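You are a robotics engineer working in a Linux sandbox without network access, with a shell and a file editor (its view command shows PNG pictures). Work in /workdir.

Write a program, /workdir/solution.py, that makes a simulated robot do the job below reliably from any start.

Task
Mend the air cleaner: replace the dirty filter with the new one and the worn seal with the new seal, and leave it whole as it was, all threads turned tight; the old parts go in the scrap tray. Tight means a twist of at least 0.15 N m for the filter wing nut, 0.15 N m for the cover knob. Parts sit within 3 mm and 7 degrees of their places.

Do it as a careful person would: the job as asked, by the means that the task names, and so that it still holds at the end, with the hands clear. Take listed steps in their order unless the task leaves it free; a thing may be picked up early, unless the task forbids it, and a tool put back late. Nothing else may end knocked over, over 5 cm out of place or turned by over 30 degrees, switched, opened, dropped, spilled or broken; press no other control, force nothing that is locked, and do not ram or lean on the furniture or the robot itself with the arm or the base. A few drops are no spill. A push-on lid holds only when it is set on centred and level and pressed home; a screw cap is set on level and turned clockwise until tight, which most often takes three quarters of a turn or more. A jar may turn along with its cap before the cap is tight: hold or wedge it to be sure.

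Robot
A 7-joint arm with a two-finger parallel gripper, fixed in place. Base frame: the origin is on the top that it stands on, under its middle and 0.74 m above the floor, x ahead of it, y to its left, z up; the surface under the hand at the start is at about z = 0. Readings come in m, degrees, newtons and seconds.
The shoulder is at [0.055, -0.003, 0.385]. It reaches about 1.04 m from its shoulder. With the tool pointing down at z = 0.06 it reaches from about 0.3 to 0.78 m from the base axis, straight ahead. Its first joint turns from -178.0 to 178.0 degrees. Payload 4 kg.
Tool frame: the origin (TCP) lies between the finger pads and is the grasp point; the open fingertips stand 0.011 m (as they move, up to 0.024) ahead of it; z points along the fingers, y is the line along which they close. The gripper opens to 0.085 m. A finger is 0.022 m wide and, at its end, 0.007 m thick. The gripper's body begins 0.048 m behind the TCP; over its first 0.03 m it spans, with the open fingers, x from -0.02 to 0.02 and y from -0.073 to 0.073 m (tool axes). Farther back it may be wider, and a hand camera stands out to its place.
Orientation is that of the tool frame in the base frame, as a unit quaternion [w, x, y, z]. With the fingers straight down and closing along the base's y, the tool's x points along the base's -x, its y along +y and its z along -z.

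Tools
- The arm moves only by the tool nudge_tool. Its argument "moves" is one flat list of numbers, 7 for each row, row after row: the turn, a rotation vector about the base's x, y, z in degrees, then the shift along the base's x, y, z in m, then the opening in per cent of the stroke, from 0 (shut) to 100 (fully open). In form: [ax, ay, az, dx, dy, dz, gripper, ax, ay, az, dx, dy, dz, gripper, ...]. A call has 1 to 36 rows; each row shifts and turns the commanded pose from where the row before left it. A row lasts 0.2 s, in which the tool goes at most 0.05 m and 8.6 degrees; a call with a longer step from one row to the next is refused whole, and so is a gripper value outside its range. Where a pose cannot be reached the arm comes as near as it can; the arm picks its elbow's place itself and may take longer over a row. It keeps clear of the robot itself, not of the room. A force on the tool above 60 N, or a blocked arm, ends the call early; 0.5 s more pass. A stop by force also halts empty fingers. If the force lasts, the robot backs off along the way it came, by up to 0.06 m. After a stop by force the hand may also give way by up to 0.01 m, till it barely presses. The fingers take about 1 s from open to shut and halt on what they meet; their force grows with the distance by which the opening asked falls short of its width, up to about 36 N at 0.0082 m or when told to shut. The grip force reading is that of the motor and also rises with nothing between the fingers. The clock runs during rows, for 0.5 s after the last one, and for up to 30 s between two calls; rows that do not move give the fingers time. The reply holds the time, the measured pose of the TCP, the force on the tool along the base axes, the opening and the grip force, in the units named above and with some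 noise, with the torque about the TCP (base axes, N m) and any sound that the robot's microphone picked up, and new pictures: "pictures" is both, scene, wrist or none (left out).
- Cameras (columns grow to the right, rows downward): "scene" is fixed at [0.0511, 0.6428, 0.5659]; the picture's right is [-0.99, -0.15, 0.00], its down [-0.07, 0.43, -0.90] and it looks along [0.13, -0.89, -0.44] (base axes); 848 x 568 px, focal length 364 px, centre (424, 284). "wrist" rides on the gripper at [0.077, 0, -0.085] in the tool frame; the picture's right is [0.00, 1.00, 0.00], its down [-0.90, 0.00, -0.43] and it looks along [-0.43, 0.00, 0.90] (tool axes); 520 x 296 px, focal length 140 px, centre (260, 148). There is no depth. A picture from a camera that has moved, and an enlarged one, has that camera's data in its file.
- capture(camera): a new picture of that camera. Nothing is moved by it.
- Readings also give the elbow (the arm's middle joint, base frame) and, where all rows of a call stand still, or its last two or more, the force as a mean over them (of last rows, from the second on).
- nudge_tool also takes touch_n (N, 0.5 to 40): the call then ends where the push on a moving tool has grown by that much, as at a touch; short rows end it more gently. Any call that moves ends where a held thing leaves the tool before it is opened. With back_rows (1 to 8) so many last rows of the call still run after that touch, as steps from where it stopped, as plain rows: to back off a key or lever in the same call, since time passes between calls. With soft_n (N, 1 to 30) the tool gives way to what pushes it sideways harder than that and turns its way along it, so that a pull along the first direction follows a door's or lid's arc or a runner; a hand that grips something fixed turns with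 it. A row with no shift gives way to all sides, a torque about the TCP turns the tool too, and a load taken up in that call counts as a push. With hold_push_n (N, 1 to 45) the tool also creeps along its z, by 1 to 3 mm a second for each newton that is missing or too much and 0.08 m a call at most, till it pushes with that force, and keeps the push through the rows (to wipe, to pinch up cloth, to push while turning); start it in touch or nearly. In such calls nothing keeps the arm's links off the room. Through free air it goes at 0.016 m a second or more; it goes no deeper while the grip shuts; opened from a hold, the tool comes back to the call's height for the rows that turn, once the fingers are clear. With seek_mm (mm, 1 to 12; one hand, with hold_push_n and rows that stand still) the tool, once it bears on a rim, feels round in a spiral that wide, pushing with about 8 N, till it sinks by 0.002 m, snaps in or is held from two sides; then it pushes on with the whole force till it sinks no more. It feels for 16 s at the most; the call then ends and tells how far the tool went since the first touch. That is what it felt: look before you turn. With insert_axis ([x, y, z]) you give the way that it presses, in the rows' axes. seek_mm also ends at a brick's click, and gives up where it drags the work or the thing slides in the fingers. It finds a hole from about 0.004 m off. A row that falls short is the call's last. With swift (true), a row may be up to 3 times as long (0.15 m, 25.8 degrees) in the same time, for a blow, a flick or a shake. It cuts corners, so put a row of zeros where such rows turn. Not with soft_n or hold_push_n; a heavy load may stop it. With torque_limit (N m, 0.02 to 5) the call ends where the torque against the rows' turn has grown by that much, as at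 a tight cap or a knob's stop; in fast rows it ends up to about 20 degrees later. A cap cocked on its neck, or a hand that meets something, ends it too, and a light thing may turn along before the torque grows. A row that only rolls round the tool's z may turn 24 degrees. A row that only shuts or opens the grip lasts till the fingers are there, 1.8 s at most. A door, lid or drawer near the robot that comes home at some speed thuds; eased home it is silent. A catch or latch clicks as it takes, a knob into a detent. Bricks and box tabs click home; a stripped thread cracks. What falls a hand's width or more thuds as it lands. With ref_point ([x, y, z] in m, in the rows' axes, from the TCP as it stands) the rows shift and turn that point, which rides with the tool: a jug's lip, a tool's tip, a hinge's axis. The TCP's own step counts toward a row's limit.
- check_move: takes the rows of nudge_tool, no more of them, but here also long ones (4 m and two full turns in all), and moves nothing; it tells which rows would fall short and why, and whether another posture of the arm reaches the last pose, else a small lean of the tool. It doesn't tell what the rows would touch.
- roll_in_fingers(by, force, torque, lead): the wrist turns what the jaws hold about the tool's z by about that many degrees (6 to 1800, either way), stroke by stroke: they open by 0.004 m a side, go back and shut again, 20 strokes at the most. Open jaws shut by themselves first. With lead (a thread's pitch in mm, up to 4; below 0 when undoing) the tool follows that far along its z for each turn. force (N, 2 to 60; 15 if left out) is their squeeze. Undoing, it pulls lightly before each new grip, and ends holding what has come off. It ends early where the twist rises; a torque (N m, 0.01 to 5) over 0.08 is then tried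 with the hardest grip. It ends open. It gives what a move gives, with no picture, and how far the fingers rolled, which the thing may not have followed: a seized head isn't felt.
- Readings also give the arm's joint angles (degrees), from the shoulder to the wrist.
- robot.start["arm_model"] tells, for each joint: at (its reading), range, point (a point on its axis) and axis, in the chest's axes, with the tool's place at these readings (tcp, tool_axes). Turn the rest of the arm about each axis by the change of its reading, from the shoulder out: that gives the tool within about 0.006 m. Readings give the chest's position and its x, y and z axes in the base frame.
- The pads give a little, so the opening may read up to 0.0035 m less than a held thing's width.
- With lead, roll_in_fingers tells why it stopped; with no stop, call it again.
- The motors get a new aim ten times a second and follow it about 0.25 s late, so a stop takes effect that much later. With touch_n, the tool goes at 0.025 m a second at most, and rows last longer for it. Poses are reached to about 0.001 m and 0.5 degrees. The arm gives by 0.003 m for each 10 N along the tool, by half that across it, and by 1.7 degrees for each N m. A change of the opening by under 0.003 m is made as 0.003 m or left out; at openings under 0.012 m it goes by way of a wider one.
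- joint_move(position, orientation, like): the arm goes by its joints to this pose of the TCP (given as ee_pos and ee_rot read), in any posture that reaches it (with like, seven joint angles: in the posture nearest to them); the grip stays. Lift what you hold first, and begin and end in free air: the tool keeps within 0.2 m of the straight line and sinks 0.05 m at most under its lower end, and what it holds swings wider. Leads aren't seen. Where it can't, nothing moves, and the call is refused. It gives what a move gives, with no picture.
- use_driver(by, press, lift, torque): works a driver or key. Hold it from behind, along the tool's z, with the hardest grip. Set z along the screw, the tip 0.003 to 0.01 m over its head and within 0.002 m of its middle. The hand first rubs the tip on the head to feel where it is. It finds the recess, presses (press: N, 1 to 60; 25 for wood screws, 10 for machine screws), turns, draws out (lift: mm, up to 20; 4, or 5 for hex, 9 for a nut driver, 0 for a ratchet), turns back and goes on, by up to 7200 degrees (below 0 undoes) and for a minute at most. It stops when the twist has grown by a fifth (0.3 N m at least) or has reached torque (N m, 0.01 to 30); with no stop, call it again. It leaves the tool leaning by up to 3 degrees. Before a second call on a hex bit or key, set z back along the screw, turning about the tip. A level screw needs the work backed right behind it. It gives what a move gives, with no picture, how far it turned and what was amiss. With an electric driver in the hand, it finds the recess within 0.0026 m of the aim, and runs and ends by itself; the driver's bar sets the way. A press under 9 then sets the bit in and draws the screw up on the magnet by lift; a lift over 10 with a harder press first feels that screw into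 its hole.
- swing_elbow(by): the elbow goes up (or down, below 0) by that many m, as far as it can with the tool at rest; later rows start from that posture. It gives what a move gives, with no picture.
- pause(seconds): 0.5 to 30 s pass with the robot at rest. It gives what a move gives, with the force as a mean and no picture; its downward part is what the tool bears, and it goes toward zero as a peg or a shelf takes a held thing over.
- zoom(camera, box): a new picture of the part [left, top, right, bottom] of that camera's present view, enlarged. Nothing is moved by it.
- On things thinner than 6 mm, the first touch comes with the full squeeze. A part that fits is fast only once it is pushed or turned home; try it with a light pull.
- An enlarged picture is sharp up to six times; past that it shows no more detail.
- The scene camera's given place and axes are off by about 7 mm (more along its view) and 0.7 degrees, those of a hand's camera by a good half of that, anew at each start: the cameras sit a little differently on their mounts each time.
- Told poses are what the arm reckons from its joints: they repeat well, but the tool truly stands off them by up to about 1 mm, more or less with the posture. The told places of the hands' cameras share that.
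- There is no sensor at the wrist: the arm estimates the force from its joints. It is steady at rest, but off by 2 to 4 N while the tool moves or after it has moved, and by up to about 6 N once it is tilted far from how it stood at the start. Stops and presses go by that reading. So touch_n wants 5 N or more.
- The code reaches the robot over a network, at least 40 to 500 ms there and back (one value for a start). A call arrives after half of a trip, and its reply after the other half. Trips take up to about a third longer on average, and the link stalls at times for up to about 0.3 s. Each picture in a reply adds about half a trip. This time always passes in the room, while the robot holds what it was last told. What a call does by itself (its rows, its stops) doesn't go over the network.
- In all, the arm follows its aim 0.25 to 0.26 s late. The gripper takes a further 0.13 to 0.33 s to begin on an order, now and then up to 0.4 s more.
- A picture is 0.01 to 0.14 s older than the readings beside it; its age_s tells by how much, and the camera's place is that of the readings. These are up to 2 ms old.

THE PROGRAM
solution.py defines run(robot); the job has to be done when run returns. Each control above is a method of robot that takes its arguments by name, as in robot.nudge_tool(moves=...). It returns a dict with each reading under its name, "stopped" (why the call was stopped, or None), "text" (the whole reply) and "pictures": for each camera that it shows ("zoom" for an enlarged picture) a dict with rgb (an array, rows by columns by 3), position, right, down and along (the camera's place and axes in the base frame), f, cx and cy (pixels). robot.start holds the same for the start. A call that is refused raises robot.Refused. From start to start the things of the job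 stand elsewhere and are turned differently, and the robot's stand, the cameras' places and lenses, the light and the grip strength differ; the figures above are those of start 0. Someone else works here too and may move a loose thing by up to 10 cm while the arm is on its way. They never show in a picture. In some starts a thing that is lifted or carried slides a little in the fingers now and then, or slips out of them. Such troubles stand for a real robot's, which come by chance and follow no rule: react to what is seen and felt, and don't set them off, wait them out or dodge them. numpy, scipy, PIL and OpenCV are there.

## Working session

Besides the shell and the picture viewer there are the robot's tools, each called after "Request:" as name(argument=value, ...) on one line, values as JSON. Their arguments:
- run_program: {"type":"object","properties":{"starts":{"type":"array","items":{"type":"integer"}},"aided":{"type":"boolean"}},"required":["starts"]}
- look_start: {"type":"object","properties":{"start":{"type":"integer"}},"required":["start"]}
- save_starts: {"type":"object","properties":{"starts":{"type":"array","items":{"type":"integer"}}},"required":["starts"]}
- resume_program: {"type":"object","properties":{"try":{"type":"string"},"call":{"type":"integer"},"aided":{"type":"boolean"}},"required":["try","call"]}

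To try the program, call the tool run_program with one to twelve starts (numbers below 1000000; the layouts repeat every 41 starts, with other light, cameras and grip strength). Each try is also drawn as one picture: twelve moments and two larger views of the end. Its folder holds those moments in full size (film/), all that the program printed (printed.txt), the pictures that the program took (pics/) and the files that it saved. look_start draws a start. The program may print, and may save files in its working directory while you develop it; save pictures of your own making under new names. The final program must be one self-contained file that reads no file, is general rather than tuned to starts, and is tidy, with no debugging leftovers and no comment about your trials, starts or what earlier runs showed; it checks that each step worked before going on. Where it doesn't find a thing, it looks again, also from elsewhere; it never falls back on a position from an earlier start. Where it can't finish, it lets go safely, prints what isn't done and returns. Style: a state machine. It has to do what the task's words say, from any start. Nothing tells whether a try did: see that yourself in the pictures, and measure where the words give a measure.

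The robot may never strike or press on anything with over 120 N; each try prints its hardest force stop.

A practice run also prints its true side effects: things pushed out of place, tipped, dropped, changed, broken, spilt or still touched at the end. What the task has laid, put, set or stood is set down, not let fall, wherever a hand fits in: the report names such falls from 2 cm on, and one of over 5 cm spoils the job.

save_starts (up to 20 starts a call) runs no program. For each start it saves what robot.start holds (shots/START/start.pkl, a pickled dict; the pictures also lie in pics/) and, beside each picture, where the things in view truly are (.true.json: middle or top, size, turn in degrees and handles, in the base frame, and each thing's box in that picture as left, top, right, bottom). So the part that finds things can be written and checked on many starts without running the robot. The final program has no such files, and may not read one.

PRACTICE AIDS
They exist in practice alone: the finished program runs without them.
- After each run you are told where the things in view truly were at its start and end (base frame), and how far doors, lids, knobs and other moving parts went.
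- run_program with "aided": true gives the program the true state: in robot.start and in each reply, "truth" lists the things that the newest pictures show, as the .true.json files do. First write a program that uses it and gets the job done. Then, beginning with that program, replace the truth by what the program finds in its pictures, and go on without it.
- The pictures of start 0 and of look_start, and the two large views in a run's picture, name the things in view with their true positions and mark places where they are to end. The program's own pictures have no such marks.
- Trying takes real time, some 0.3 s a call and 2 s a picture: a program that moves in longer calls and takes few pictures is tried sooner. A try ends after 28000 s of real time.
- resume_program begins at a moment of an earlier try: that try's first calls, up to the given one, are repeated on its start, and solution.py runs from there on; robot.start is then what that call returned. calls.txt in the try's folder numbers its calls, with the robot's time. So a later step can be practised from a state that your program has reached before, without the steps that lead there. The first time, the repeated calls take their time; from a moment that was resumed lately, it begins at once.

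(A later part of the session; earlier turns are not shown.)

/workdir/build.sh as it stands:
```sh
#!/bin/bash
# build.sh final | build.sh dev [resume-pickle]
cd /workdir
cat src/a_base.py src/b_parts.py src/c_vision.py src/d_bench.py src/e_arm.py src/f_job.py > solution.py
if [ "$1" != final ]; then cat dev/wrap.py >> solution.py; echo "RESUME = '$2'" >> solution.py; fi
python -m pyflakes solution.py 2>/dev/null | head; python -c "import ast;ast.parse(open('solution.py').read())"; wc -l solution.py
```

```bash
cd /workdir && cat src/c_vision.py
```

```text
# ---------------------------------------------------------------------------------------------
# Seeing
# ---------------------------------------------------------------------------------------------

def sample(image, pixels):
    """Interpolate an image at an array of (column, row) places; zero outside it."""
    pixels = (pixels - 0.5).astype(np.float32)
    return cv2.remap(image, pixels[..., 0], pixels[..., 1], cv2.INTER_LINEAR)


def ramp(value, low, high):
    return np.clip((value - low) / (high - low), 0, 1)


def band(value, limits, soft=0.06):
    return ramp(value, limits[0] - soft, limits[0] + soft) * ramp(value, limits[1] + soft, limits[1] - soft)


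def told_camera(picture):
    axes = np.stack([picture["right"], picture["down"], picture["along"]], 1)
    return Pose(np.array(picture["position"]), Rotation.from_matrix(axes).as_matrix())


class View:
    """A picture with its camera.  A wrist view also knows the hand and which pixels that hides."""

    def __init__(self, picture, hand=None, seat=None, width=None, gains=1):
        self.rgb = cv2.GaussianBlur(picture["rgb"].astype(np.float32), (0, 0), 0.7) * np.float32(gains)
        self.focal, self.centre = picture["f"], np.array([picture["cx"], picture["cy"]])
        self.camera, self.hand, self.width = told_camera(picture), hand, width
        self.clear = np.ones(self.rgb.shape[:2], np.float32)
        logs = np.log(self.rgb + 6)
        self.light = logs.mean(-1)
        self.red_green, self.green_blue = logs[..., 0] - logs[..., 1], logs[..., 1] - logs[..., 2]
        if hand is not None:
            self.reseat(seat)

    def reseat(self, seat):
        """Put the camera at this pose on the hand, and hide nothing but the hand."""
        self.camera = self.hand @ seat
        self.clear[:] = 1
        for ranges in finger_boxes(self.width):
            self.hide(self.hand.apply(box(*ranges)))

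    def hide(self, points):
        corners = cv2.convexHull(np.clip(self.project(points), -3000, 3000).astype(np.int32))
        cv2.fillConvexPoly(self.clear, corners, 0)
        cv2.polylines(self.clear, [corners], True, 0, 5)

    def without(self, solids):
        """This view with these things hidden."""
        view = copy.copy(self)
        view.clear = self.clear.copy()
        for solid in solids:
            if solid.top < self.camera.p[2] - 0.02:
                view.hide(solid.corners(0.002))
        return view

    def project(self, points):
        local = (points - self.camera.p) @ self.camera.R
        return self.centre + self.focal * local[..., :2] / np.maximum(local[..., 2:], 1e-3)

    def pixel_size(self, point):
        return max((point - self.camera.p) @ self.camera.R[:, 2], 0.02) / self.focal

    def tinted(self, part):
        if part.dark:
            return 0.3 * self.rgb.min(-1) - self.rgb.max(-1)
        tint = self.rgb @ np.float32(part.tint)
        return tint * 300 / (self.rgb.sum(-1) + 18) if part.shiny else tint

    def coloured_like(self, part):
        hue = band(self.red_green, part.hue[0]) * band(self.green_blue, part.hue[1])
        return np.maximum(hue, ramp(self.rgb[..., :2].min(-1), 205, 230) * part.shiny).astype(np.float32)

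    def dark(self):
        return ramp(self.light - np.median(self.light), -0.3, -0.6)

    def bench_top(self):
        """How much each pixel looks like the bare bench, the bluest broad surface within reach."""
        blue = cv2.GaussianBlur(-self.red_green - self.green_blue, (0, 0), 0.8)
        spots = self.project(np.array([[polar(angle, radius, 0) for angle in range(-110, 111, 2)]
                                       for radius in np.arange(0.2, 0.85, 0.02)]))
        seen = sample(self.clear, spots) > 0.99
        if seen.sum() < 50:
            return np.zeros_like(blue)
        blues, lights = sample(blue, spots)[seen], sample(self.light, spots)[seen]
        level = np.median(blues[blues > np.percentile(blues, 92) - 0.12])
        light = np.median(lights[blues > level - 0.1])
        return (band(blue - level, (-0.16, 0.3), 0.04) * ramp(self.light - light, 0.65, 0.5)
                * self.clear).astype(np.float32)


class Grid:
    """Square cells over a stretch of the bench; arrays on it are indexed [y, x]."""

    def __init__(self, middle, half, step):
        self.step = step
        self.xs, self.ys = (m + np.arange(-h, h + step / 2, step) for m, h in
                            zip(middle[:2], np.broadcast_to(half, 2)))
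        self.x, self.y = np.meshgrid(self.xs, self.ys)

    def points(self, z=0.0):
        return np.stack([self.x, self.y, np.full(self.x.shape, z)], -1)

    def distance(self, point):
        return np.hypot(self.x - point[0], self.y - point[1])

    def pixels(self, points):
        return (points[..., :2] - (self.xs[0], self.ys[0])) / self.step + 0.5

    def best(self, score):
        cell = np.unravel_index(np.argmax(score), score.shape)
        return np.array([self.x[cell], self.y[cell], 0.0]), float(score[cell])


def mean_over(kernel, values, valid):
    """Mean of the valid values under a kernel at every cell, and the share that was valid."""
    kernel = kernel.astype(np.float32) / kernel.sum()
    share = cv2.filter2D(valid, -1, kernel, borderType=cv2.BORDER_CONSTANT)
    total = cv2.filter2D(values * valid, -1, kernel, borderType=cv2.BORDER_CONSTANT)
    return total / np.maximum(share, 0.05), share


def contrast(view, likeness, part, grid, support):
    """For each cell, how much more alike the pixels on a part there are than those around; NaN where unseen."""
    inner, outer, z = part.patch
    margin = PLATE_RADIUS if part is PAN else part.radius * 1.1
    reach = Grid((0, 0), math.ceil(margin * 1.5 / grid.step) * grid.step, grid.step).distance((0, 0))
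    pixels = view.project(grid.points(support + z))
    colour, valid = sample(likeness, pixels), sample(view.clear, pixels)
    inside, share = mean_over((reach >= inner) & (reach <= outer), colour, valid)
    around, _ = mean_over((reach >= margin) & (reach <= margin * 1.5), colour, valid)
    return np.where(share > 0.6, inside - around, np.nan)


def agreed(scores):
    """Per cell the mean of the two best views, so that a hidden view does no harm."""
    ranked = -np.sort(-np.array(scores), axis=0)
    best = np.nan_to_num(ranked[0], nan=-1.0)
    if len(scores) == 1:
        return best
    return (best + np.where(np.isnan(ranked[1]), 0.6 * best, ranked[1])) / 2


def outline(view, part, pose, spacing=5):
    """Points on the part's visible edges (own frame), with the picture direction of falling tint."""
    eye = pose.inverse().apply(view.camera.p)
    hulls, points, normals = [], [np.zeros((0, 3))], [np.zeros((0, 2))]
    for piece in part.pieces:
        pixels = view.project(pose.apply(piece))
        order = cv2.convexHull(pixels.astype(np.float32), returnPoints=False)[:, 0]
        hulls.append((piece[order], pixels[order]))

    def uncovered(found, skip=None):
        pixels = view.project(pose.apply(found))
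        keep = np.ones(len(found), bool)
        for index, (_, hull) in enumerate(hulls):
            if index != skip:
                contour = hull.astype(np.float32)
                keep &= [cv2.pointPolygonTest(contour, tuple(map(float, p)), True) < -1.5 for p in pixels]
        return keep

    for index, (corners, pixels) in enumerate(hulls):
        sides = np.roll(pixels, -1, 0) - pixels
        lengths = np.linalg.norm(sides, axis=1) + 1e-9
        ends = np.cumsum(lengths)
        along = np.arange(spacing / 2, ends[-1], max(spacing, ends[-1] / 1000))
        side = np.searchsorted(ends, along)
        share = (1 - (ends[side] - along) / lengths[side])[:, None]
        found = corners[side] * (1 - share) + np.roll(corners, -1, 0)[side] * share
        normal = sides[side][:, ::-1] * (1, -1) / lengths[side][:, None]
        normal *= np.sign(np.sum((pixels[side] - pixels.mean(0)) * normal, 1))[:, None]
        keep = uncovered(found, index) if len(found) else np.zeros(0, bool)
        points.append(found[keep])
        normals.append(normal[keep])
    for radius, z, sign in part.rings:
        count = int(np.clip(2 * np.pi * radius / view.pixel_size(pose.p) / spacing, 12, 120))
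        found = circle(radius, z, count)
        pixels = view.project(pose.apply(found))
        normal = (np.roll(pixels, -1, 0) - np.roll(pixels, 1, 0))[:, ::-1] * (1, -1)
        normal *= sign * np.sign(np.sum((pixels - pixels.mean(0)) * normal, 1))[:, None]
        normal /= np.linalg.norm(normal, axis=1, keepdims=True) + 1e-9
        # A bore's wall shows only where it faces the camera, its dark depth only where it does not.
        facing = np.sum((found - eye)[:, :2] * found[:, :2], 1) / radius / abs(eye[2] - z)
        keep = facing > 0.05 if part is PAN else (facing < 0.05) | (radius < 0.01)
        points.append(found[keep])
        normals.append(normal[keep])
    points, normals = np.vstack(points), np.vstack(normals)
    if len(points):
        keep = sample(view.clear, view.project(pose.apply(points))[None])[0] > 0.99
        points, normals = points[keep], normals[keep]
    return points, normals


def trace(view, part, pose, reach):
    """Find the picture's edges within `reach` (m) of the part's outline.

    Returns the model points, the pixels found for them, their normals and which ones are sharp.
    """
    points, normals = outline(view, part, pose)
    if not len(points):
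        return points, normals, normals, np.zeros(0, bool)
    pixels = view.project(pose.apply(points))
    span = max(2.0, reach / view.pixel_size(pose.apply(UP * part.height)))
    steps = np.arange(-span - 1, span + 1.01, 0.5)
    places = pixels[:, None] + normals[:, None] * steps[:, None]
    profile = sample(view.tinted(part), places)
    valid = sample(view.clear, places) > 0.99
    fall = (profile[:, :-4] - profile[:, 4:]) * (valid[:, :-4] & valid[:, 4:])
    steps = steps[2:-2]
    peak = np.clip(np.argmax(fall * (1 - 0.4 * (steps / span) ** 2), 1), 1, len(steps) - 2)
    before, top, after = (fall[np.arange(len(peak)), peak + k] for k in (-1, 0, 1))
    offset = steps[peak] + 0.25 * np.clip((before - after) / np.minimum(before - 2 * top + after, -1e-6), -2, 2)
    sharp = (top > 3.5) & (top >= before) & (top >= after)
    return points, pixels + normals * offset[:, None], normals, sharp


def misfit(view, pose, traced):
    """Distances (mm) from the outline at this pose to the traced edges."""
    points, pixels, normals, sharp = traced
    error = np.sum((view.project(pose.apply(points)) - pixels) * normals, 1)
    return (error * view.pixel_size(pose.apply(points.mean(0))) * 1000)[sharp] if len(points) else error


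def fit_outline(view, part, place, spreads, reach):
    """Adjust the numbers that `place` turns into a pose until the outline lies on the picture's edges.

    `spreads` says how far from zero each number is likely to be.  Returns the numbers and the share
    of the outline that the picture bears out.
    """
    spreads = np.array(spreads, float)
    scaled = np.zeros(len(spreads))
    for stage in (reach, reach / 2, reach / 4, 0.001, 0.001):
        traced = trace(view, part, place(scaled * spreads), stage)
        if traced[3].sum() < 10:
            return scaled * spreads, 0.0
        scaled = least_squares(lambda x: np.r_[misfit(view, place(x * spreads), traced), 0.3 * x], scaled,
                               loss="cauchy", f_scale=max(0.25, stage * 200), max_nfev=25).x
    pose = place(scaled * spreads)
    traced = trace(view, part, pose, 0.002)
    close = abs(misfit(view, pose, traced)) < max(0.5, 700 * view.pixel_size(pose.p))
    return scaled * spreads, close.sum() / max(len(traced[3]), 25)


def best_overlay(view, part, poses, shifts):
    """The pose and the shift, of those given, that lay the outline best on the picture's edges."""
    step = np.linalg.norm(shifts[1] - shifts[0]) / view.pixel_size(poses[0].p)
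    tint = cv2.GaussianBlur(view.tinted(part), (0, 0), max(0.8, 0.5 * step))
    fall = -np.dstack([cv2.Sobel(tint, -1, 1, 0), cv2.Sobel(tint, -1, 0, 1)]) / 8
    fall *= (view.clear / np.sqrt((fall ** 2).sum(-1) + (4 / max(2, step)) ** 2))[..., None]
    best = -1.0, poses[0], shifts[0]
    for pose in poses:
        points, normals = outline(view, part, pose, spacing=8)
        if len(points) >= 10:
            agreement = (sample(fall, view.project(pose.apply(points) + shifts[:, None])) * normals).sum(-1)
            scores = (np.maximum(agreement, 0) ** 3).mean(1)
            if scores.max() > best[0]:
                best = scores.max(), pose, shifts[scores.argmax()]
    return best[1:]


def turns_of(part, pose):
    """The poses that a part which is not round could be in, turned about its own axis."""
    turns = np.arange(-part.period / 2, part.period / 2, 5) if part.period else [0]
    return [pose @ Pose(np.zeros(3), rot_z(turn)) for turn in turns]


def looks_right(view, part, pose):
    """True if the part's colour shows at this pose, and the bore of its underside just if that faces up."""
    if part.mouth and not 25 < pose.tilt < 155:
        rings = np.array([circle(radius, part.height * (pose.tilt < 90)) for radius in part.mouth])
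        bore, face = np.median(sample(view.light, view.project(pose.apply(rings))), 1)
        if (bore < face - 0.3) != (pose.tilt > 90):
            return False
    inner, outer, z = part.patch
    pixels = view.project(pose.apply(circle((inner + outer) / 2, z)))[None]
    seen = sample(view.clear, pixels)
    return (sample(view.coloured_like(part), pixels) * seen).sum() > 0.3 * seen.sum() > 0


def measure_standing(view, part, near, within):
    """Pose of a part that stands upright at the height of `near`, and how sure that is (0 to 1)."""
    step = max(0.001, within / 20)
    shifts = Grid((0, 0), within, step).points().reshape(-1, 3)

    def fit(model):
        guess, shift = best_overlay(view, model, turns_of(part, Pose(near)), shifts)

        def place(x):
            return Pose(near + shift + (x[0], x[1], 0), guess.R @ rot_z(x[2]))

        numbers, sure = fit_outline(view, model, place, (0.005, 0.005, 8), 0.002 + step)
        return place(numbers), sure * looks_right(view, part, place(numbers))

    models = [part] + [dataclasses.replace(part, tint=tint) for tint in part.other_tints]
    return max(map(fit, models), key=lambda found: found[1])


def measure_fallen(view, part, places, within, solids=()):
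    """Pose of a part that lies anyhow near one of these places and in no solid, and how sure that is (0 to 1)."""
    shape, step = whole(part), within / 20
    shifts = Grid((0, 0), within, step).points().reshape(-1, 3)
    middle = Pose(UP * part.height / 2)

    def fit(model, guess, freedom):
        def place(x):
            turn = rot_z(x[5]) @ guess.R @ Rotation.from_rotvec([*x[3:5], x[6]], degrees=True).as_matrix()
            return Pose((guess @ middle).p + (x[0], x[1], max(x[2], -0.001)), turn) @ middle.inverse()

        spreads = (0.005, 0.005, 0.008 * freedom, 15 * freedom, 15 * freedom, 15, 10)
        numbers, sure = fit_outline(view, model, place, spreads, 0.002 + step)
        return place(numbers), sure * looks_right(view, part, place(numbers)), model

    def loosen(pose, _, model):
        free, sure, _ = fit(model, pose, 1)
        change = pose.inverse() @ free
        return pose if change.tilt < 7 and np.linalg.norm((change @ middle).p - middle.p) < 0.007 else free, sure

    def possible(pose):
        points = pose.apply(np.vstack(shape.pieces))
        foot = points[points[:, 2] < points[:, 2].min() + 0.0005].mean(0)
        return foot[2] < max(place[2] for place in places) + 0.012 and all(
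            solid.distance((pose @ middle).p) > -0.003 and solid.distance(foot) > -0.007 for solid in solids)

    def best(results):
        return max(((pose, sure * possible(pose)) for pose, sure, *_ in results), key=lambda result: result[1])

    found = []
    for place in places:
        found.append((*measure_standing(view, part, place, within), part))
        for tilt in part.tilts:
            poses = [resting(part, place, heading, tilt) for heading in range(0, 360, 10)]
            guess, shift = best_overlay(view, shape, poses, shifts)
            found.append(fit(shape, guess.moved(shift), 0.001))
    lying = best(found)
    if lying[1] > 0.75:
        return lying
    propped = best(loosen(*result) for result in found)
    return propped if propped[1] > lying[1] + 0.2 else lying


def measure_held(view, part, expected, fresh):
    """Pose in the tool frame of the part between the pads, and how sure that is (0 to 1).

    One picture tells depth poorly, so only one thing is let vary at a time: a part may be a little off
    centre in a fresh grip, it may slide along the fingers, and it may, least likely, swing between them.
    """
    hand, pivot, model = view.hand, expected.apply(waist(part)), part
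    if part.squeeze:
        squash = (1, min(1, view.width / part.grip_width), 1)
        model = dataclasses.replace(part, pieces=(part.pieces[0] * squash,))
    turns = range(-25, 26, 5) if part.period else [0]
    poses = [hand @ expected @ Pose(np.zeros(3), rot_z(turn)) for turn in turns]

    def fit(axis, low, high, swing):
        slides = np.arange(low, high + 0.0005, 0.001)[:, None] * np.eye(3)[axis]
        guess, shift = best_overlay(view, model, poses, slides @ hand.R.T)

        def in_hand(x):
            slide = shift @ hand.R + x[0] * np.eye(3)[axis] + (0, x[1], 0)
            return (Pose(pivot + slide, rot_y(x[2] * swing)) @ Pose(-pivot) @ hand.inverse() @ guess
                    @ Pose(np.zeros(3), rot_z(x[3] * bool(part.period))))

        numbers, sure = fit_outline(view, model, lambda x: hand @ in_hand(x), (0.003, 0.0005, 3, 8), 0.0025)
        return in_hand(numbers), sure * looks_right(view, part, hand @ in_hand(numbers))

    if fresh:
        held, sure = fit(0, -0.001, 0.001, False)
        if sure > 0.5 and np.linalg.norm(held.p - expected.p) < 0.0017:
            return held, sure
    slid = fit(2, -0.004, 0.012, False)
    if slid[1] > 0.5 or part.lead:
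        return slid
    swung = fit(2, -0.004, 0.012, True)
    return swung if swung[1] > slid[1] + 0.2 else slid


def calibrate_seat(views, seat, spot):
    """Find the wrist camera's true seat, and the cover's place, from several views of the cover."""
    spreads = np.array([0.004] * 3 + [0.006] * 3 + [0.03] * 2)
    scaled = np.zeros(8)

    def apply(x):
        shift, turn, slide = np.split(x * spreads, (3, 6))
        trial = seat @ Pose(shift, Rotation.from_rotvec(turn).as_matrix())
        for view in views:
            view.camera = view.hand @ trial
        return trial, Pose(spot + (*slide, 0))

    def errors(x, traced):
        pose = apply(x)[1]
        return np.concatenate([misfit(view, pose, edges) for view, edges in zip(views, traced)] + [x])

    for reach in (0.016, 0.008, 0.004, 0.0015, 0.001):
        traced = [trace(view, COVER, apply(scaled)[1], reach) for view in views]
        scaled = least_squares(errors, scaled, args=(traced,), loss="cauchy", f_scale=max(0.4, reach * 200)).x
    seat, pose = apply(scaled)
    sure = min(np.sum(abs(misfit(view, pose, edges)) < 0.6) / max(len(edges[3]), 25)
               for view, edges in zip(views, traced))
    return seat, pose.p, sure


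def white_balance(views, stud):
    """The gains of red, green and blue that undo a colour cast, told by the grey knob on top of the cleaner."""
    ring = stud + circle(KNOB.radius / 2, KNOB.seat + KNOB.height)[None]
    hues = [sample(np.dstack([view.red_green, view.green_blue]), view.project(ring))[0] for view in views]
    red, blue = np.clip(np.median(np.vstack(hues), 0) - GREY, -0.2, 0.2)
    return np.exp([-red, 0, blue])


def tray_match(views, grid, last=None):
    """Best (pose, score) for the tray: a patch of its size that is not bench, with bench around it."""
    pixels = [view.project(grid.points(TRAY_HEIGHT / 2)) for view in views]
    valid = sum(sample(view.clear, uv) for view, uv in zip(views, pixels))
    bench = sum(sample(view.bench_top(), uv) for view, uv in zip(views, pixels)) / np.maximum(valid, 1e-3)
    valid = np.minimum(valid, 1)
    cells = Grid((0, 0), math.ceil(0.16 / grid.step) * grid.step, grid.step).points()
    best = Pose(np.zeros(3)), -1.0
    for yaw in range(0, 180, 3):
        beyond = (abs((cells @ rot_z(yaw))[..., :2]) - TRAY_SIZE / 2).max(-1)
        inside, share = mean_over(beyond < -0.004, bench, valid)
        around, rim = mean_over((beyond > 0.004) & (beyond < 0.03), bench, valid)
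        moved = 0 if last is None else ramp(grid.distance(last), 0.015, 0.03)
        spot, score = grid.best(np.where((share > 0.45) & (rim > 0.35), around - inside - 0.15 * moved, -1))
        if score > best[1]:
            best = Pose(spot, rot_z(yaw)), score
    return best
```

```bash
cd /workdir && cat src/d_bench.py; grep -n "twist\|torque_limit" runs/064_start256/log.txt | tail -8; grep -n -B12 "M twist 0.32" runs/064_start256/log.txt | cut -c1-220
```

```text
# ---------------------------------------------------------------------------------------------
# The work place
# ---------------------------------------------------------------------------------------------

@dataclasses.dataclass
class Solid:
    """An upright prism from the bench to `top`: a rectangle with these half sides, grown by a radius."""
    pose: Pose
    top: float
    radius: float = 0.0
    half: tuple = (0.0, 0.0)
    wall: float = math.inf    # how thick it is, if hollow

    @classmethod
    def of(cls, part, pose):
        """The prisms that enclose a part."""
        middle, points = pose.apply(UP * part.height / 2), pose.apply(envelope(part))
        if part is COVER and pose.tilt < 8:
            return [cls(Pose(middle), pose.p[2] + COVER_SHOULDER, part.radius),
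                    cls(Pose(middle), pose.p[2] + part.height, part.grip_width / 2)]
        return [cls(Pose(middle), points[:, 2].max(), max(apart(point, middle) for point in points))]

    def beside(self, points):
        local = abs((points - self.pose.p) @ self.pose.R)[..., :2] - self.half
        outside = np.linalg.norm(np.maximum(local, 0), axis=-1) + np.minimum(local.max(-1), 0) - self.radius
        return np.maximum(outside, -outside - self.wall)

    def distance(self, points):
        beside, above = self.beside(points), points[..., 2] - self.top
        return np.where((beside > 0) & (above > 0), np.hypot(beside, above), np.maximum(beside, above))

    def corners(self, margin=0.0):
        (x, y), ring = self.half, circle(self.radius + margin, 0, 16)
        corners = box((-x, x), (-y, y), (0, self.top))[:, None] + ring
        return Pose(at_height(self.pose.p, 0), self.pose.R).apply(corners.reshape(-1, 3))


ROBOT_STAND = [Solid(Pose(np.array([0.0225, 0.0425, 0])), 0.10, half=(0.1025, 0.1675)),
               Solid(Pose(SHOULDER), 0.30, 0.055), Solid(Pose(np.array([-0.05, 0.17, 0])), 0.30, 0.04)]


def arm_posture(hand):
    """The wrist and the elbow (kept up) for this tool pose, and the degrees left to a joint's limit."""
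    wrist = hand.p - WRIST_TO_TCP * hand.R[:, 2]
    span = np.linalg.norm(wrist - SHOULDER)
    cosine = (span ** 2 - UPPER_ARM ** 2 - FOREARM ** 2) / (2 * UPPER_ARM * FOREARM)
    bend = math.acos(min(1.0, max(-1.0, cosine)))
    tilt = (math.atan2(apart(wrist, SHOULDER), wrist[2] - SHOULDER[2])
            - math.atan2(FOREARM * math.sin(bend), UPPER_ARM + FOREARM * math.cos(bend)))
    upper_arm = rot_z(bearing(wrist)) @ rot_y(math.degrees(tilt))
    forearm = upper_arm @ rot_y(math.degrees(bend))[:, 2]
    flex = math.acos(min(1.0, forearm @ hand.R[:, 2]))
    margin = min(145 - math.degrees(bend), 117 - math.degrees(flex), 112 - abs(bearing(wrist)),
                 (UPPER_ARM + FOREARM - span) * 600)
    return wrist, SHOULDER + UPPER_ARM * upper_arm[:, 2], margin


@functools.cache
def hand_points(width):
    """Points all over the hand, in the tool frame."""
    return np.vstack([box(*(np.linspace(low, high, 2 + int(abs(high - low) / 0.035)) for low, high in ranges))
                      for ranges in finger_boxes(width) + WRIST_BOXES])


class Bench:
    """Where things are, and how much room they leave."""

    LEVELS = np.arange(0, 0.40, 0.01)
    TALLEST = 0.28
    BLOCKED = 100

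    def __init__(self):
        self.grid = Grid((0.25, 0), (0.9, 1.05), 0.01)
        self.stud, self.plate_yaw = None, 0
        self.tray = None
        self.stack = [WORN_SEAL, DIRTY_FILTER, NUT, COVER, KNOB]
        self.loose = {}
        self.bare = np.ones(self.grid.x.shape, np.float32)
        self.room = np.ones((len(self.LEVELS), *self.grid.x.shape))

    def parts(self, without=()):
        """The parts whose places are known; `without` names some, or PAN for all on the stud, to leave out."""
        poses = dict(self.loose)
        if self.stud is not None and PAN not in without:
            poses.update({part: Pose(at_height(self.stud, part.seat)) for part in self.stack})
        return [solid for part, pose in poses.items() if part not in without for solid in Solid.of(part, pose)]

    def solids(self, without=()):
        """All known things; `without` names parts, PAN (the whole cleaner) or Goal.TRAY to leave out."""
        found = ROBOT_STAND + self.parts(without)
        if self.stud is not None and PAN not in without:
            middle = Pose(self.stud)
            found += [self.plate(self.plate_yaw), Solid(middle, COVER.seat, PAN.radius),
                      Solid(middle, PAN.height, PAN.radius, wall=0.003),
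                      Solid(middle, SPIGOT_TOP, SPIGOT_RADIUS), Solid(middle, STUD_TIP, 0.006)]
        if self.tray is not None and Goal.TRAY not in without:
            found += [self.tray_floor(), Solid(self.tray, TRAY_HEIGHT, half=TRAY_SIZE / 2, wall=TRAY_WALL)]
        return found

    def plate(self, yaw):
        return Solid(Pose(self.stud, rot_z(yaw)), PLATE_HEIGHT, 0.005, PLATE_SIZE / 2)

    def tray_floor(self):
        return Solid(self.tray, TRAY_FLOOR, half=TRAY_SIZE / 2)

    def in_tray(self, point):
        return self.tray_floor().beside(point) < -TRAY_WALL

    def stands_free(self, part):
        return part in self.loose and self.loose[part].tilt < 8 and self.loose[part].p[2] < 0.003

    def lies_in_tray(self, part):
        return part in self.loose and self.in_tray(self.loose[part].apply(UP * part.height / 2))

    def supports(self, part, place):
        """The heights of all that a part could be lying on near this place."""
        cells = Grid(place, 0.02, 0.005).points()
        tops = np.max([solid.top * (solid.beside(cells) < 0) for solid in self.solids((part,))
                       if solid.wall == math.inf], 0)
        levels, counts = np.unique(tops, return_counts=True)
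        return levels[counts >= 8]

    def chart_bare(self, views):
        """Map the bare bench: all that some view shows as such."""
        seen = np.max([sample(view.bench_top(), view.project(self.grid.points())) for view in views], axis=0)
        self.bare = ndimage.binary_opening(seen > 0.6, iterations=2).astype(np.float32)
        cells = self.grid.points()
        self.plate_yaw = min(range(0, 180, 3), key=lambda yaw: np.sum(
            seen * ramp(self.plate(yaw).beside(cells), 0.02, -0.02)))

    def known(self):
        """The map of the bare bench, with what the job's own things stand on."""
        if self.tray is None:
            return self.bare
        cells, own = self.grid.points(), self.solids()[len(ROBOT_STAND):]
        return np.maximum(self.bare, np.min([solid.beside(cells) for solid in own], 0) < 0.02)

    def chart_room(self, views):
        """Map the distance to unknown things, which fill all space that no line of sight has crossed."""
        free = np.zeros(self.room.shape, bool)
        for view in views:
            backdrop = view.bench_top()
            for solid in ROBOT_STAND[:1] + self.solids()[len(ROBOT_STAND):]:
                corners = np.clip(view.project(solid.corners(0.015)), -3000, 3000).astype(np.int32)
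                cv2.fillConvexPoly(backdrop, cv2.convexHull(corners), 1)
            backdrop = cv2.morphologyEx(backdrop * view.clear, cv2.MORPH_OPEN, np.ones((5, 5)))
            free |= np.array([sample(backdrop, view.project(self.grid.points(z))) > 0.5 for z in self.LEVELS])
        free[self.LEVELS > self.TALLEST] = True
        filled = np.logical_and.accumulate(~ndimage.binary_opening(free, np.ones((3, 1, 1))), axis=0)
        filled &= ndimage.binary_opening(filled[2])
        self.room = (ndimage.distance_transform_edt(~filled) - ndimage.distance_transform_edt(filled)) * 0.01

    def awkwardness(self, hand, points, solids):
        """Zero for a tool pose with ample reach and room for these points of it; over 4 for a bad one."""
        wrist, elbow, margin = arm_posture(hand)
        forearm = np.linspace(wrist, elbow, 6)[:4, None] + box(*[(-0.035, 0.035)] * 3)
        points = np.vstack([hand.apply(points), *forearm])
        cells = np.c_[points[:, 2] / 0.01, self.grid.pixels(points)[:, ::-1] - 0.5]
        unknown = ndimage.map_coordinates(self.room, cells.T, order=1, mode="nearest").min()
        known = min(solid.distance(points).min() for solid in solids)
        return (5 * max(0, 1 - margin / 12) ** 2 + 5 * max(0, 1 - known / 0.02) ** 2
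                + 2 * float(np.clip(1 - unknown / 0.04, 0, 2)) ** 2 + self.BLOCKED * (known < 0.001 or margin < -3))

    def likelihood(self, part, views, near=None):
        """A grid, and how likely the part is on each cell: by its colour and the bare bench around it."""
        step = max(0.0025, part.radius / 8)
        grid = Grid((0.25, 0), (0.9, 1.05), step) if near is None else Grid(near, 0.25, step)
        cells, whole_cleaner = self.grid.pixels(grid.points()), part is PAN or part in self.stack
        support = part.seat if whole_cleaner else 0.0
        others = self.parts((part, PAN) if whole_cleaner else (part,))
        score = agreed([contrast(view.without(others), view.coloured_like(part) * (view.dark() if part.dark else 1),
                                 part, grid, support) for view in views])
        reach = Grid((0, 0), 0.16, 0.01).distance((0, 0)) - (PLATE_RADIUS if whole_cleaner else part.radius)
        around, _ = mean_over((reach > 0.015) & (reach < 0.05), self.known(), np.ones_like(self.bare))
        score *= 0.4 + 0.6 * ramp(sample(around, cells), 0.2, 0.7)
        if self.tray is not None and not whole_cleaner:
            others = self.solids((part,))
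            strays = [contrast(view.without(others), 1 - view.bench_top(), part, grid, 0) for view in views]
            score += np.maximum(agreed(strays), 0) * sample(self.bare, cells)
        return grid, np.where(abs(grid.distance(SHOULDER) - 0.58) < 0.46, score, -1)

    def spot(self, part, views):
        """The most likely place of a part, and its score."""
        grid, score = self.likelihood(part, views)
        return grid.best(score)

    def parking(self, part, near, rejected=()):
        """Places to set a part aside, best first: near a point, with room all round and out of the way."""
        cells = self.grid.points()
        room = ndimage.distance_transform_edt(self.bare) * self.grid.step
        for solid in self.solids((part,)):
            room = np.minimum(room, solid.beside(cells))
        for other, pose in self.loose.items():
            if other in (NEW_SEAL, NEW_FILTER) and part is COVER:
                lane = Pose(pose.p, rot_z(bearing(pose.p))) @ Pose(np.array([-0.08, 0, 0]))
                room = np.minimum(room, Solid(lane, 0, half=(0.08, 0.02)).beside(cells))
        for place in rejected:
            room = np.minimum(room, self.grid.distance(place))
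        reach = self.grid.distance(SHOULDER)
        score = (np.minimum(room - part.radius, 0.055 if part is COVER else 0.075) - 0.15 * self.grid.distance(near)
                 - np.maximum(0, abs(reach - 0.47) - 0.14))
        score[abs(np.arctan2(self.grid.y, self.grid.x - SHOULDER[0])) > math.radians(98)] = -1
        places = []
        while not places or (len(places) < 10 and score.max() > -0.15):
            places.append(self.grid.best(score)[0])
            score[(self.grid.distance(places[-1]) < 0.06) | (room < part.radius + 0.04)] = -1
        return places

    def tray_places(self, part):
        """Free places for a part in the tray; the first part leaves room for the second."""
        x, y = TRAY_SIZE / 2 - TRAY_WALL - part.radius - 0.011
        places = self.tray.apply(box(np.linspace(-x, x, 5), (-y, 0, y), (TRAY_FLOOR,)))
        others = [solid for solid in self.parts((part, PAN)) if self.in_tray(solid.pose.p)]
        if not others:
            return [place for place in places if apart(place, self.tray.p) >= x - 0.001]
        gaps = np.min([other.beside(places) for other in others], 0) - part.radius
        return list(places[gaps >= min(0.01, gaps.max() - 0.002)])
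726:1206.2 #599   . nudge 26 {'torque_limit': 0.28} [561.4 -237.1 159.6] yaw -115.3 lean 0.1 F [0.8, -0.4, 1.3] T 0.05 w 29.3 ff 45 j3567 12 -11 50 -80  
728:1207.7 #600  M twist -0.06 wound 1980
731:1218.7 #603   . nudge 26 {'torque_limit': 0.28} [561.3 -237.5 159.6] yaw -115.6 lean 0.2 F [2.3, -2.5, 1.3] T 0.12 w 29.3 ff 45 j3567 0 0 50 -90  
733:1220.2 #604  M twist -0.14 wound 2160
736:1231.9 #607   . nudge 26 {'torque_limit': 0.28} [561.5 -237.0 159.6] yaw -115.2 lean 0.2 F [0.8, -0.9, 0.5] T 0.26 w 29.3 ff 45 j3567 -8 8 50 -96  
738:1233.4 #608  M twist 0.00 wound 2340
741:1240.2 #611   . nudge 26 {'torque_limit': 0.28} [561.9 -236.6 160.1] yaw 53.4 lean 0.3 F [1.2, -1.3, 1.3] T -0.03 w 29.3 ff 45 j3567 -61 57 69 40 stopped in row 4: the torque grew by the amount asked; the commanded pose is now the measured one 
745:1244.7 #614  M twist 0.32 wound 2363
733-1220.2 #604  M twist -0.14 wound 2160
734-1223.9 #605   . nudge 13  [561.6 -237.6 160.3] yaw 64.9 lean 0.2 F [0.7, -1.9, 0.0] T 0.13 w 50.3 ff 0 j3567 -52 49 64 56  
735-1225.6 #606   . nudge 1  [561.5 -237.1 160.1] yaw 64.8 lean 0.2 F [2.2, -2.8, -0.7] T 0.07 w 29.3 ff 45 j3567 -52 49 64 56  
736-1231.9 #607   . nudge 26 {'torque_limit': 0.28} [561.5 -237.0 159.6] yaw -115.2 lean 0.2 F [0.8, -0.9, 0.5] T 0.26 w 29.3 ff 45 j3567 -8 8 50 -96  
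737-1233.4 #608   . nudge 1  [561.6 -237.1 159.6] yaw -115.2 lean 0.2 F [-0.6, -0.2, 0.5] T 0.26 w 50.3 ff 0 j3567 -8 8 51 -96  
738-1233.4 #608  M twist 0.00 wound 2340
739-1237.0 #609   . nudge 13  [561.8 -236.8 160.6] yaw 65.0 lean 0.3 F [0.1, -0.4, 2.5] T 0.03 w 50.3 ff 0 j3567 -64 59 71 50  
740-1238.7 #610   . nudge 1  [561.9 -236.6 160.3] yaw 64.8 lean 0.3 F [0.2, -0.6, 1.9] T 0.14 w 29.3 ff 44 j3567 -64 59 71 50  
741-1240.2 #611   . nudge 26 {'torque_limit': 0.28} [561.9 -236.6 160.1] yaw 53.4 lean 0.3 F [1.2, -1.3, 1.3] T -0.03 w 29.3 ff 45 j3567 -61 57 69 40 stopped in row 4: the torque grew by the amount asked; the commanded p
742-1241.5 #612   . nudge 3  [562.0 -236.6 160.1] yaw 48.2 lean 0.2 F [1.8, -0.1, 1.3] T 0.13 w 29.3 ff 45 j3567 -60 56 68 35  
743-1242.8 #613   . nudge 3  [562.1 -236.7 159.6] yaw 42.5 lean 0.0 F [0.3, -0.6, 1.4] T 0.41 w 28.9 ff 45 j3567 -58 55 68 30  
744-1244.7 #614   . nudge 1  [562.1 -236.7 159.6] yaw 41.8 lean -0.1 F [-0.9, -1.1, 0.8] T 0.14 w 50.3 ff 0 j3567 -58 55 68 29  
745:1244.7 #614  M twist 0.32 wound 2363
```

```bash
cd /workdir && ./build.sh final && grep -n "open(\|pickle\|truth\|import os" solution.py | head; md5sum solution.py; cp solution.py dev/final_v8.py
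```

```text
2055 solution.py
5ff87d6a35f68d001743d618df5f6606  solution.py
```

Request:
run_program(starts=[312,313,314,315,316,317,318,319,320,321,322,323])

```text
start 312: the program ran to its end; ended at 1229 s after 592 calls; force stops 0; side effects: none; picture: runs/065_start312/film.png
truly, at the start (base frame, m): air cleaner base middle [0.163, 0.548, 0.069], turned -87.0 degrees; new seal middle [0.194, 0.193, 0.005], turned -7.0 degrees; new filter middle [0.297, 0.427, 0.024], turned -178.0 degrees; air cleaner cover middle [0.163, 0.548, 0.079], turned -87.0 degrees; cover knob middle [0.163, 0.548, 0.139], turned -87.0 degrees; scrap tray top [0.22, 0.81, 0.004], turned -90.0 degrees
truly, at the end (base frame, m): air cleaner base middle [0.163, 0.548, 0.069], turned -88.0 degrees; air cleaner cover middle [0.164, 0.549, 0.079], turned -87.0 degrees; cover knob middle [0.163, 0.548, 0.139], turned 43.0 degrees; dirty filter middle [0.224, 0.767, 0.028], turned -89.0 degrees; worn seal middle [0.221, 0.838, 0.009], turned -73.0 degrees; scrap tray top [0.22, 0.81, 0.004], turned -90.0 degrees; air cleaner leaflet middle [0.456, 0.599, 0.133], turned -94.0 degrees
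The air cleaner is mended.

start 313: the program ran to its end; ended at 1253 s after 671 calls; force stops 0; side effects: none; picture: runs/065_start313/film.png
truly, at the start (base frame, m): air cleaner base middle [0.533, -0.116, 0.069], turned 152.0 degrees; new seal middle [0.221, -0.39, 0.005], turned -141.0 degrees; new filter middle [0.429, -0.283, 0.024], turned -54.0 degrees; air cleaner cover middle [0.533, -0.116, 0.079], turned 152.0 degrees; cover knob middle [0.533, -0.116, 0.139], turned 152.0 degrees; scrap tray top [0.81, -0.22, 0.004], turned 180.0 degrees
truly, at the end (base frame, m): air cleaner base middle [0.533, -0.115, 0.069], turned 152.0 degrees; air cleaner cover middle [0.532, -0.114, 0.079], turned 153.0 degrees; cover knob middle [0.533, -0.115, 0.139], turned -55.0 degrees; dirty filter middle [0.764, -0.238, 0.028], turned 131.0 degrees; worn seal middle [0.864, -0.22, 0.009], turned 165.0 degrees; scrap tray top [0.81, -0.22, 0.004], turned -180.0 degrees
The air cleaner is mended.

start 314: the program ran to its end; ended at 1251 s after 565 calls; force stops 0; side effects: none; picture: runs/065_start314/film.png
truly, at the start (base frame, m): air cleaner base middle [0.529, -0.28, 0.069], turned -68.0 degrees; new seal middle [0.632, -0.565, 0.005], turned 131.0 degrees; new filter middle [0.633, -0.453, 0.024], turned 38.0 degrees; air cleaner cover middle [0.529, -0.28, 0.079], turned -68.0 degrees; cover knob middle [0.529, -0.28, 0.139], turned -68.0 degrees; scrap tray top [0.396, -0.085, 0.004], turned -45.0 degrees; scrap tray middle [0.396, -0.085, 0.015], turned -45.0 degrees
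truly, at the end (base frame, m): air cleaner base middle [0.53, -0.279, 0.069], turned -68.0 degrees; air cleaner cover middle [0.531, -0.28, 0.079], turned -68.0 degrees; cover knob middle [0.53, -0.279, 0.139], turned 55.0 degrees; dirty filter middle [0.413, -0.131, 0.028], turned -73.0 degrees; worn seal middle [0.378, -0.066, 0.009], turned -125.0 degrees; scrap tray top [0.396, -0.085, 0.004], turned -45.0 degrees; air cleaner leaflet middle [0.673, -0.089, 0.133], turned -47.0 degrees; scrap tray middle [0.396, -0.085, 0.015], turned -45.0 degrees
The air cleaner is mended.

start 315: the program ran to its end; ended at 1187 s after 587 calls; force stops 0; side effects: none; picture: runs/065_start315/film.png
truly, at the start (base frame, m): air cleaner base middle [0.402, 0.075, 0.069], turned 14.0 degrees; new seal middle [0.465, 0.309, 0.005], turned -147.0 degrees; new filter middle [0.711, 0.336, 0.024], turned -44.0 degrees; air cleaner cover middle [0.402, 0.075, 0.079], turned 14.0 degrees; cover knob middle [0.402, 0.075, 0.139], turned 14.0 degrees; scrap tray top [0.19, 0.22, 0.004], turned 0.0 degrees; air cleaner leaflet middle [0.506, 0.537, 0.133], turned 3.0 degrees; scrap tray middle [0.19, 0.22, 0.015], turned 0.0 degrees
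truly, at the end (base frame, m): air cleaner base middle [0.402, 0.076, 0.069], turned 13.0 degrees; air cleaner cover middle [0.4, 0.076, 0.079], turned 12.0 degrees; cover knob middle [0.402, 0.076, 0.139], turned 146.0 degrees; dirty filter middle [0.237, 0.241, 0.028], turned 55.0 degrees; worn seal middle [0.166, 0.221, 0.009], turned 65.0 degrees; scrap tray top [0.19, 0.22, 0.004], turned 0.0 degrees; scrap tray middle [0.19, 0.22, 0.015], turned 0.0 degrees
The air cleaner is mended.

start 316: the program ran to its end; ended at 1288 s after 558 calls; force stops 0; side effects: none; picture: runs/065_start316/film.png
truly, at the start (base frame, m): air cleaner base middle [0.661, 0.048, 0.069], turned 158.0 degrees; new seal middle [0.518, -0.124, 0.005], turned -124.0 degrees; new filter middle [0.402, -0.193, 0.024], turned 46.0 degrees; air cleaner cover middle [0.661, 0.048, 0.079], turned 158.0 degrees; cover knob middle [0.661, 0.048, 0.139], turned 158.0 degrees; scrap tray top [0.86, -0.17, 0.004], turned 180.0 degrees
truly, at the end (base frame, m): air cleaner base middle [0.659, 0.046, 0.069], turned 158.0 degrees; air cleaner cover middle [0.66, 0.045, 0.079], turned 157.0 degrees; cover knob middle [0.659, 0.046, 0.139], turned -91.0 degrees; dirty filter middle [0.815, -0.152, 0.028], turned 142.0 degrees; worn seal middle [0.886, -0.173, 0.009], turned 156.0 degrees; scrap tray top [0.86, -0.17, 0.004], turned -180.0 degrees
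The air cleaner is mended.

start 317: the program ran to its end; ended at 1270 s after 664 calls; force stops 0; side effects: none; picture: runs/065_start317/film.png
truly, at the start (base frame, m): air cleaner base middle [0.324, 0.188, 0.069], turned -105.0 degrees; new seal middle [0.314, -0.068, 0.005], turned -76.0 degrees; new filter middle [0.241, -0.252, 0.024], turned 50.0 degrees; air cleaner cover middle [0.324, 0.188, 0.079], turned -105.0 degrees; cover knob middle [0.324, 0.188, 0.139], turned -105.0 degrees; scrap tray top [0.587, 0.276, 0.004], turned -135.0 degrees; scrap tray middle [0.587, 0.276, 0.015], turned -135.0 degrees; air cleaner leaflet middle [0.691, -0.024, 0.133], turned -154.0 degrees
truly, at the end (base frame, m): air cleaner base middle [0.324, 0.188, 0.069], turned -106.0 degrees; air cleaner cover middle [0.325, 0.188, 0.079], turned -115.0 degrees; cover knob middle [0.324, 0.188, 0.139], turned 32.0 degrees; dirty filter middle [0.555, 0.245, 0.028], turned -129.0 degrees; worn seal middle [0.623, 0.313, 0.009], turned -22.0 degrees
The air cleaner is mended.

start 318: the program ran to its end; ended at 1076 s after 558 calls; force stops 0; side effects: none; picture: runs/065_start318/film.png
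truly, at the start (base frame, m): air cleaner base middle [0.109, 0.602, 0.069], turned -178.0 degrees; new seal middle [0.167, 0.252, 0.005], turned 44.0 degrees; new filter middle [0.301, 0.367, 0.024], turned -130.0 degrees; air cleaner cover middle [0.109, 0.602, 0.079], turned -178.0 degrees; cover knob middle [0.109, 0.602, 0.139], turned -178.0 degrees; scrap tray top [0.22, 0.81, 0.004], turned -90.0 degrees
truly, at the end (base frame, m): air cleaner base middle [0.108, 0.601, 0.069], turned -178.0 degrees; air cleaner cover middle [0.108, 0.601, 0.079], turned -178.0 degrees; cover knob middle [0.108, 0.601, 0.139], turned -46.0 degrees; dirty filter middle [0.219, 0.767, 0.028], turned 175.0 degrees; scrap tray middle [0.22, 0.81, 0.015], turned -90.0 degrees
The air cleaner is mended.

start 319: the program ran to its end; ended at 1176 s after 577 calls; force stops 0; side effects: none; picture: runs/065_start319/film.png
truly, at the start (base frame, m): air cleaner base middle [0.439, -0.365, 0.069], turned -49.0 degrees; new seal middle [0.547, -0.457, 0.005], turned -133.0 degrees; new filter middle [0.647, -0.344, 0.024], turned -93.0 degrees; air cleaner cover middle [0.439, -0.365, 0.079], turned -49.0 degrees; cover knob middle [0.439, -0.365, 0.139], turned -49.0 degrees; scrap tray top [0.361, -0.05, 0.004], turned -45.0 degrees; air cleaner leaflet middle [0.614, -0.006, 0.133], turned -40.0 degrees; scrap tray middle [0.361, -0.05, 0.015], turned -45.0 degrees
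truly, at the end (base frame, m): air cleaner base middle [0.439, -0.365, 0.069], turned -49.0 degrees; air cleaner cover middle [0.439, -0.366, 0.079], turned -49.0 degrees; cover knob middle [0.439, -0.365, 0.139], turned 95.0 degrees; dirty filter middle [0.377, -0.094, 0.028], turned -36.0 degrees; worn seal middle [0.324, -0.012, 0.009], turned 128.0 degrees; scrap tray top [0.361, -0.049, 0.004], turned -45.0 degrees; scrap tray middle [0.361, -0.049, 0.015], turned -45.0 degrees; air cleaner leaflet middle [0.614, -0.006, 0.133], turned -40.0 degrees
The air cleaner is mended.

start 320: the program ran to its end; ended at 1074 s after 570 calls; force stops 0; side effects: none; picture: runs/065_start320/film.png
truly, at the start (base frame, m): air cleaner base middle [0.532, -0.236, 0.069], turned -58.0 degrees; new seal middle [0.653, -0.405, 0.005], turned 38.0 degrees; new filter middle [0.485, -0.447, 0.024], turned -156.0 degrees; air cleaner cover middle [0.532, -0.236, 0.079], turned -58.0 degrees; cover knob middle [0.532, -0.236, 0.139], turned -58.0 degrees; scrap tray top [0.29, -0.05, 0.004], turned -45.0 degrees; scrap tray middle [0.29, -0.05, 0.015], turned -45.0 degrees
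truly, at the end (base frame, m): air cleaner base middle [0.532, -0.236, 0.069], turned -58.0 degrees; air cleaner cover middle [0.531, -0.235, 0.079], turned -61.0 degrees; cover knob middle [0.532, -0.236, 0.139], turned 59.0 degrees; dirty filter middle [0.337, -0.066, 0.028], turned -45.0 degrees; worn seal middle [0.256, -0.011, 0.009], turned -80.0 degrees; scrap tray top [0.29, -0.049, 0.004], turned -45.0 degrees; air cleaner leaflet middle [0.686, 0.0, 0.133], turned -40.0 degrees; scrap tray middle [0.29, -0.049, 0.015], turned -45.0 degrees
The air cleaner is mended.

start 321: the program ran to its end; ended at 1132 s after 594 calls; force stops 0; side effects: none; picture: runs/065_start321/film.png
truly, at the start (base frame, m): air cleaner base middle [0.469, -0.266, 0.069], turned 15.0 degrees; new seal middle [0.7, -0.306, 0.005], turned -33.0 degrees; new filter middle [0.557, -0.452, 0.024], turned 128.0 degrees; air cleaner cover middle [0.469, -0.266, 0.079], turned 15.0 degrees; cover knob middle [0.469, -0.266, 0.139], turned 15.0 degrees; scrap tray top [0.325, -0.014, 0.004], turned -45.0 degrees
truly, at the end (base frame, m): air cleaner base middle [0.469, -0.265, 0.069], turned 15.0 degrees; air cleaner cover middle [0.469, -0.266, 0.079], turned 14.0 degrees; cover knob middle [0.469, -0.265, 0.139], turned 148.0 degrees; dirty filter middle [0.37, -0.029, 0.028], turned 57.0 degrees; worn seal middle [0.305, 0.006, 0.009], turned 4.0 degrees; scrap tray top [0.325, -0.014, 0.004], turned -45.0 degrees; scrap tray middle [0.325, -0.014, 0.015], turned -45.0 degrees; air cleaner leaflet middle [0.748, -0.095, 0.133], turned -44.0 degrees
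The air cleaner is mended.

start 322: the program ran to its end; ended at 1300 s after 552 calls; force stops 0; side effects: none; picture: runs/065_start322/film.png
truly, at the start (base frame, m): air cleaner base middle [0.468, -0.274, 0.069], turned -31.0 degrees; new seal middle [0.59, -0.527, 0.005], turned -178.0 degrees; new filter middle [0.605, -0.382, 0.024], turned -143.0 degrees; air cleaner cover middle [0.468, -0.274, 0.079], turned -31.0 degrees; cover knob middle [0.468, -0.274, 0.139], turned -31.0 degrees; scrap tray top [0.325, -0.085, 0.004], turned -45.0 degrees; air cleaner leaflet middle [0.751, -0.155, 0.133], turned -39.0 degrees; scrap tray middle [0.325, -0.085, 0.015], turned -45.0 degrees
truly, at the end (base frame, m): air cleaner base middle [0.468, -0.273, 0.069], turned -31.0 degrees; air cleaner cover middle [0.469, -0.273, 0.079], turned -32.0 degrees; cover knob middle [0.468, -0.273, 0.139], turned 114.0 degrees; dirty filter middle [0.369, -0.102, 0.028], turned -30.0 degrees; worn seal middle [0.306, -0.065, 0.009], turned -43.0 degrees; scrap tray top [0.325, -0.085, 0.004], turned -45.0 degrees; scrap tray middle [0.325, -0.085, 0.015], turned -45.0 degrees; air cleaner leaflet middle [0.751, -0.155, 0.133], turned -39.0 degrees
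The air cleaner is mended.

start 323: the program ran to its end; ended at 1539 s after 655 calls; force stops 0; side effects: none; picture: runs/065_start323/film.png
truly, at the start (base frame, m): air cleaner base middle [0.407, -0.005, 0.069], turned -93.0 degrees; new seal middle [0.181, 0.11, 0.005], turned 82.0 degrees; new filter middle [0.031, -0.257, 0.024], turned -75.0 degrees; air cleaner cover middle [0.407, -0.005, 0.079], turned -93.0 degrees; cover knob middle [0.407, -0.005, 0.139], turned -93.0 degrees; scrap tray top [0.516, 0.205, 0.004], turned -135.0 degrees; air cleaner leaflet middle [0.636, -0.144, 0.133], turned -143.0 degrees
truly, at the end (base frame, m): air cleaner base middle [0.407, -0.005, 0.069], turned -93.0 degrees; air cleaner cover middle [0.407, -0.006, 0.079], turned -94.0 degrees; cover knob middle [0.407, -0.005, 0.139], turned 43.0 degrees; dirty filter middle [0.547, 0.236, 0.028], turned -81.0 degrees; worn seal middle [0.498, 0.186, 0.009], turned -24.0 degrees; scrap tray top [0.516, 0.205, 0.004], turned -135.0 degrees; scrap tray middle [0.516, 0.205, 0.015], turned -135.0 degrees; air cleaner leaflet middle [0.636, -0.144, 0.133], turned -143.0 degrees
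The air cleaner is mended.
```

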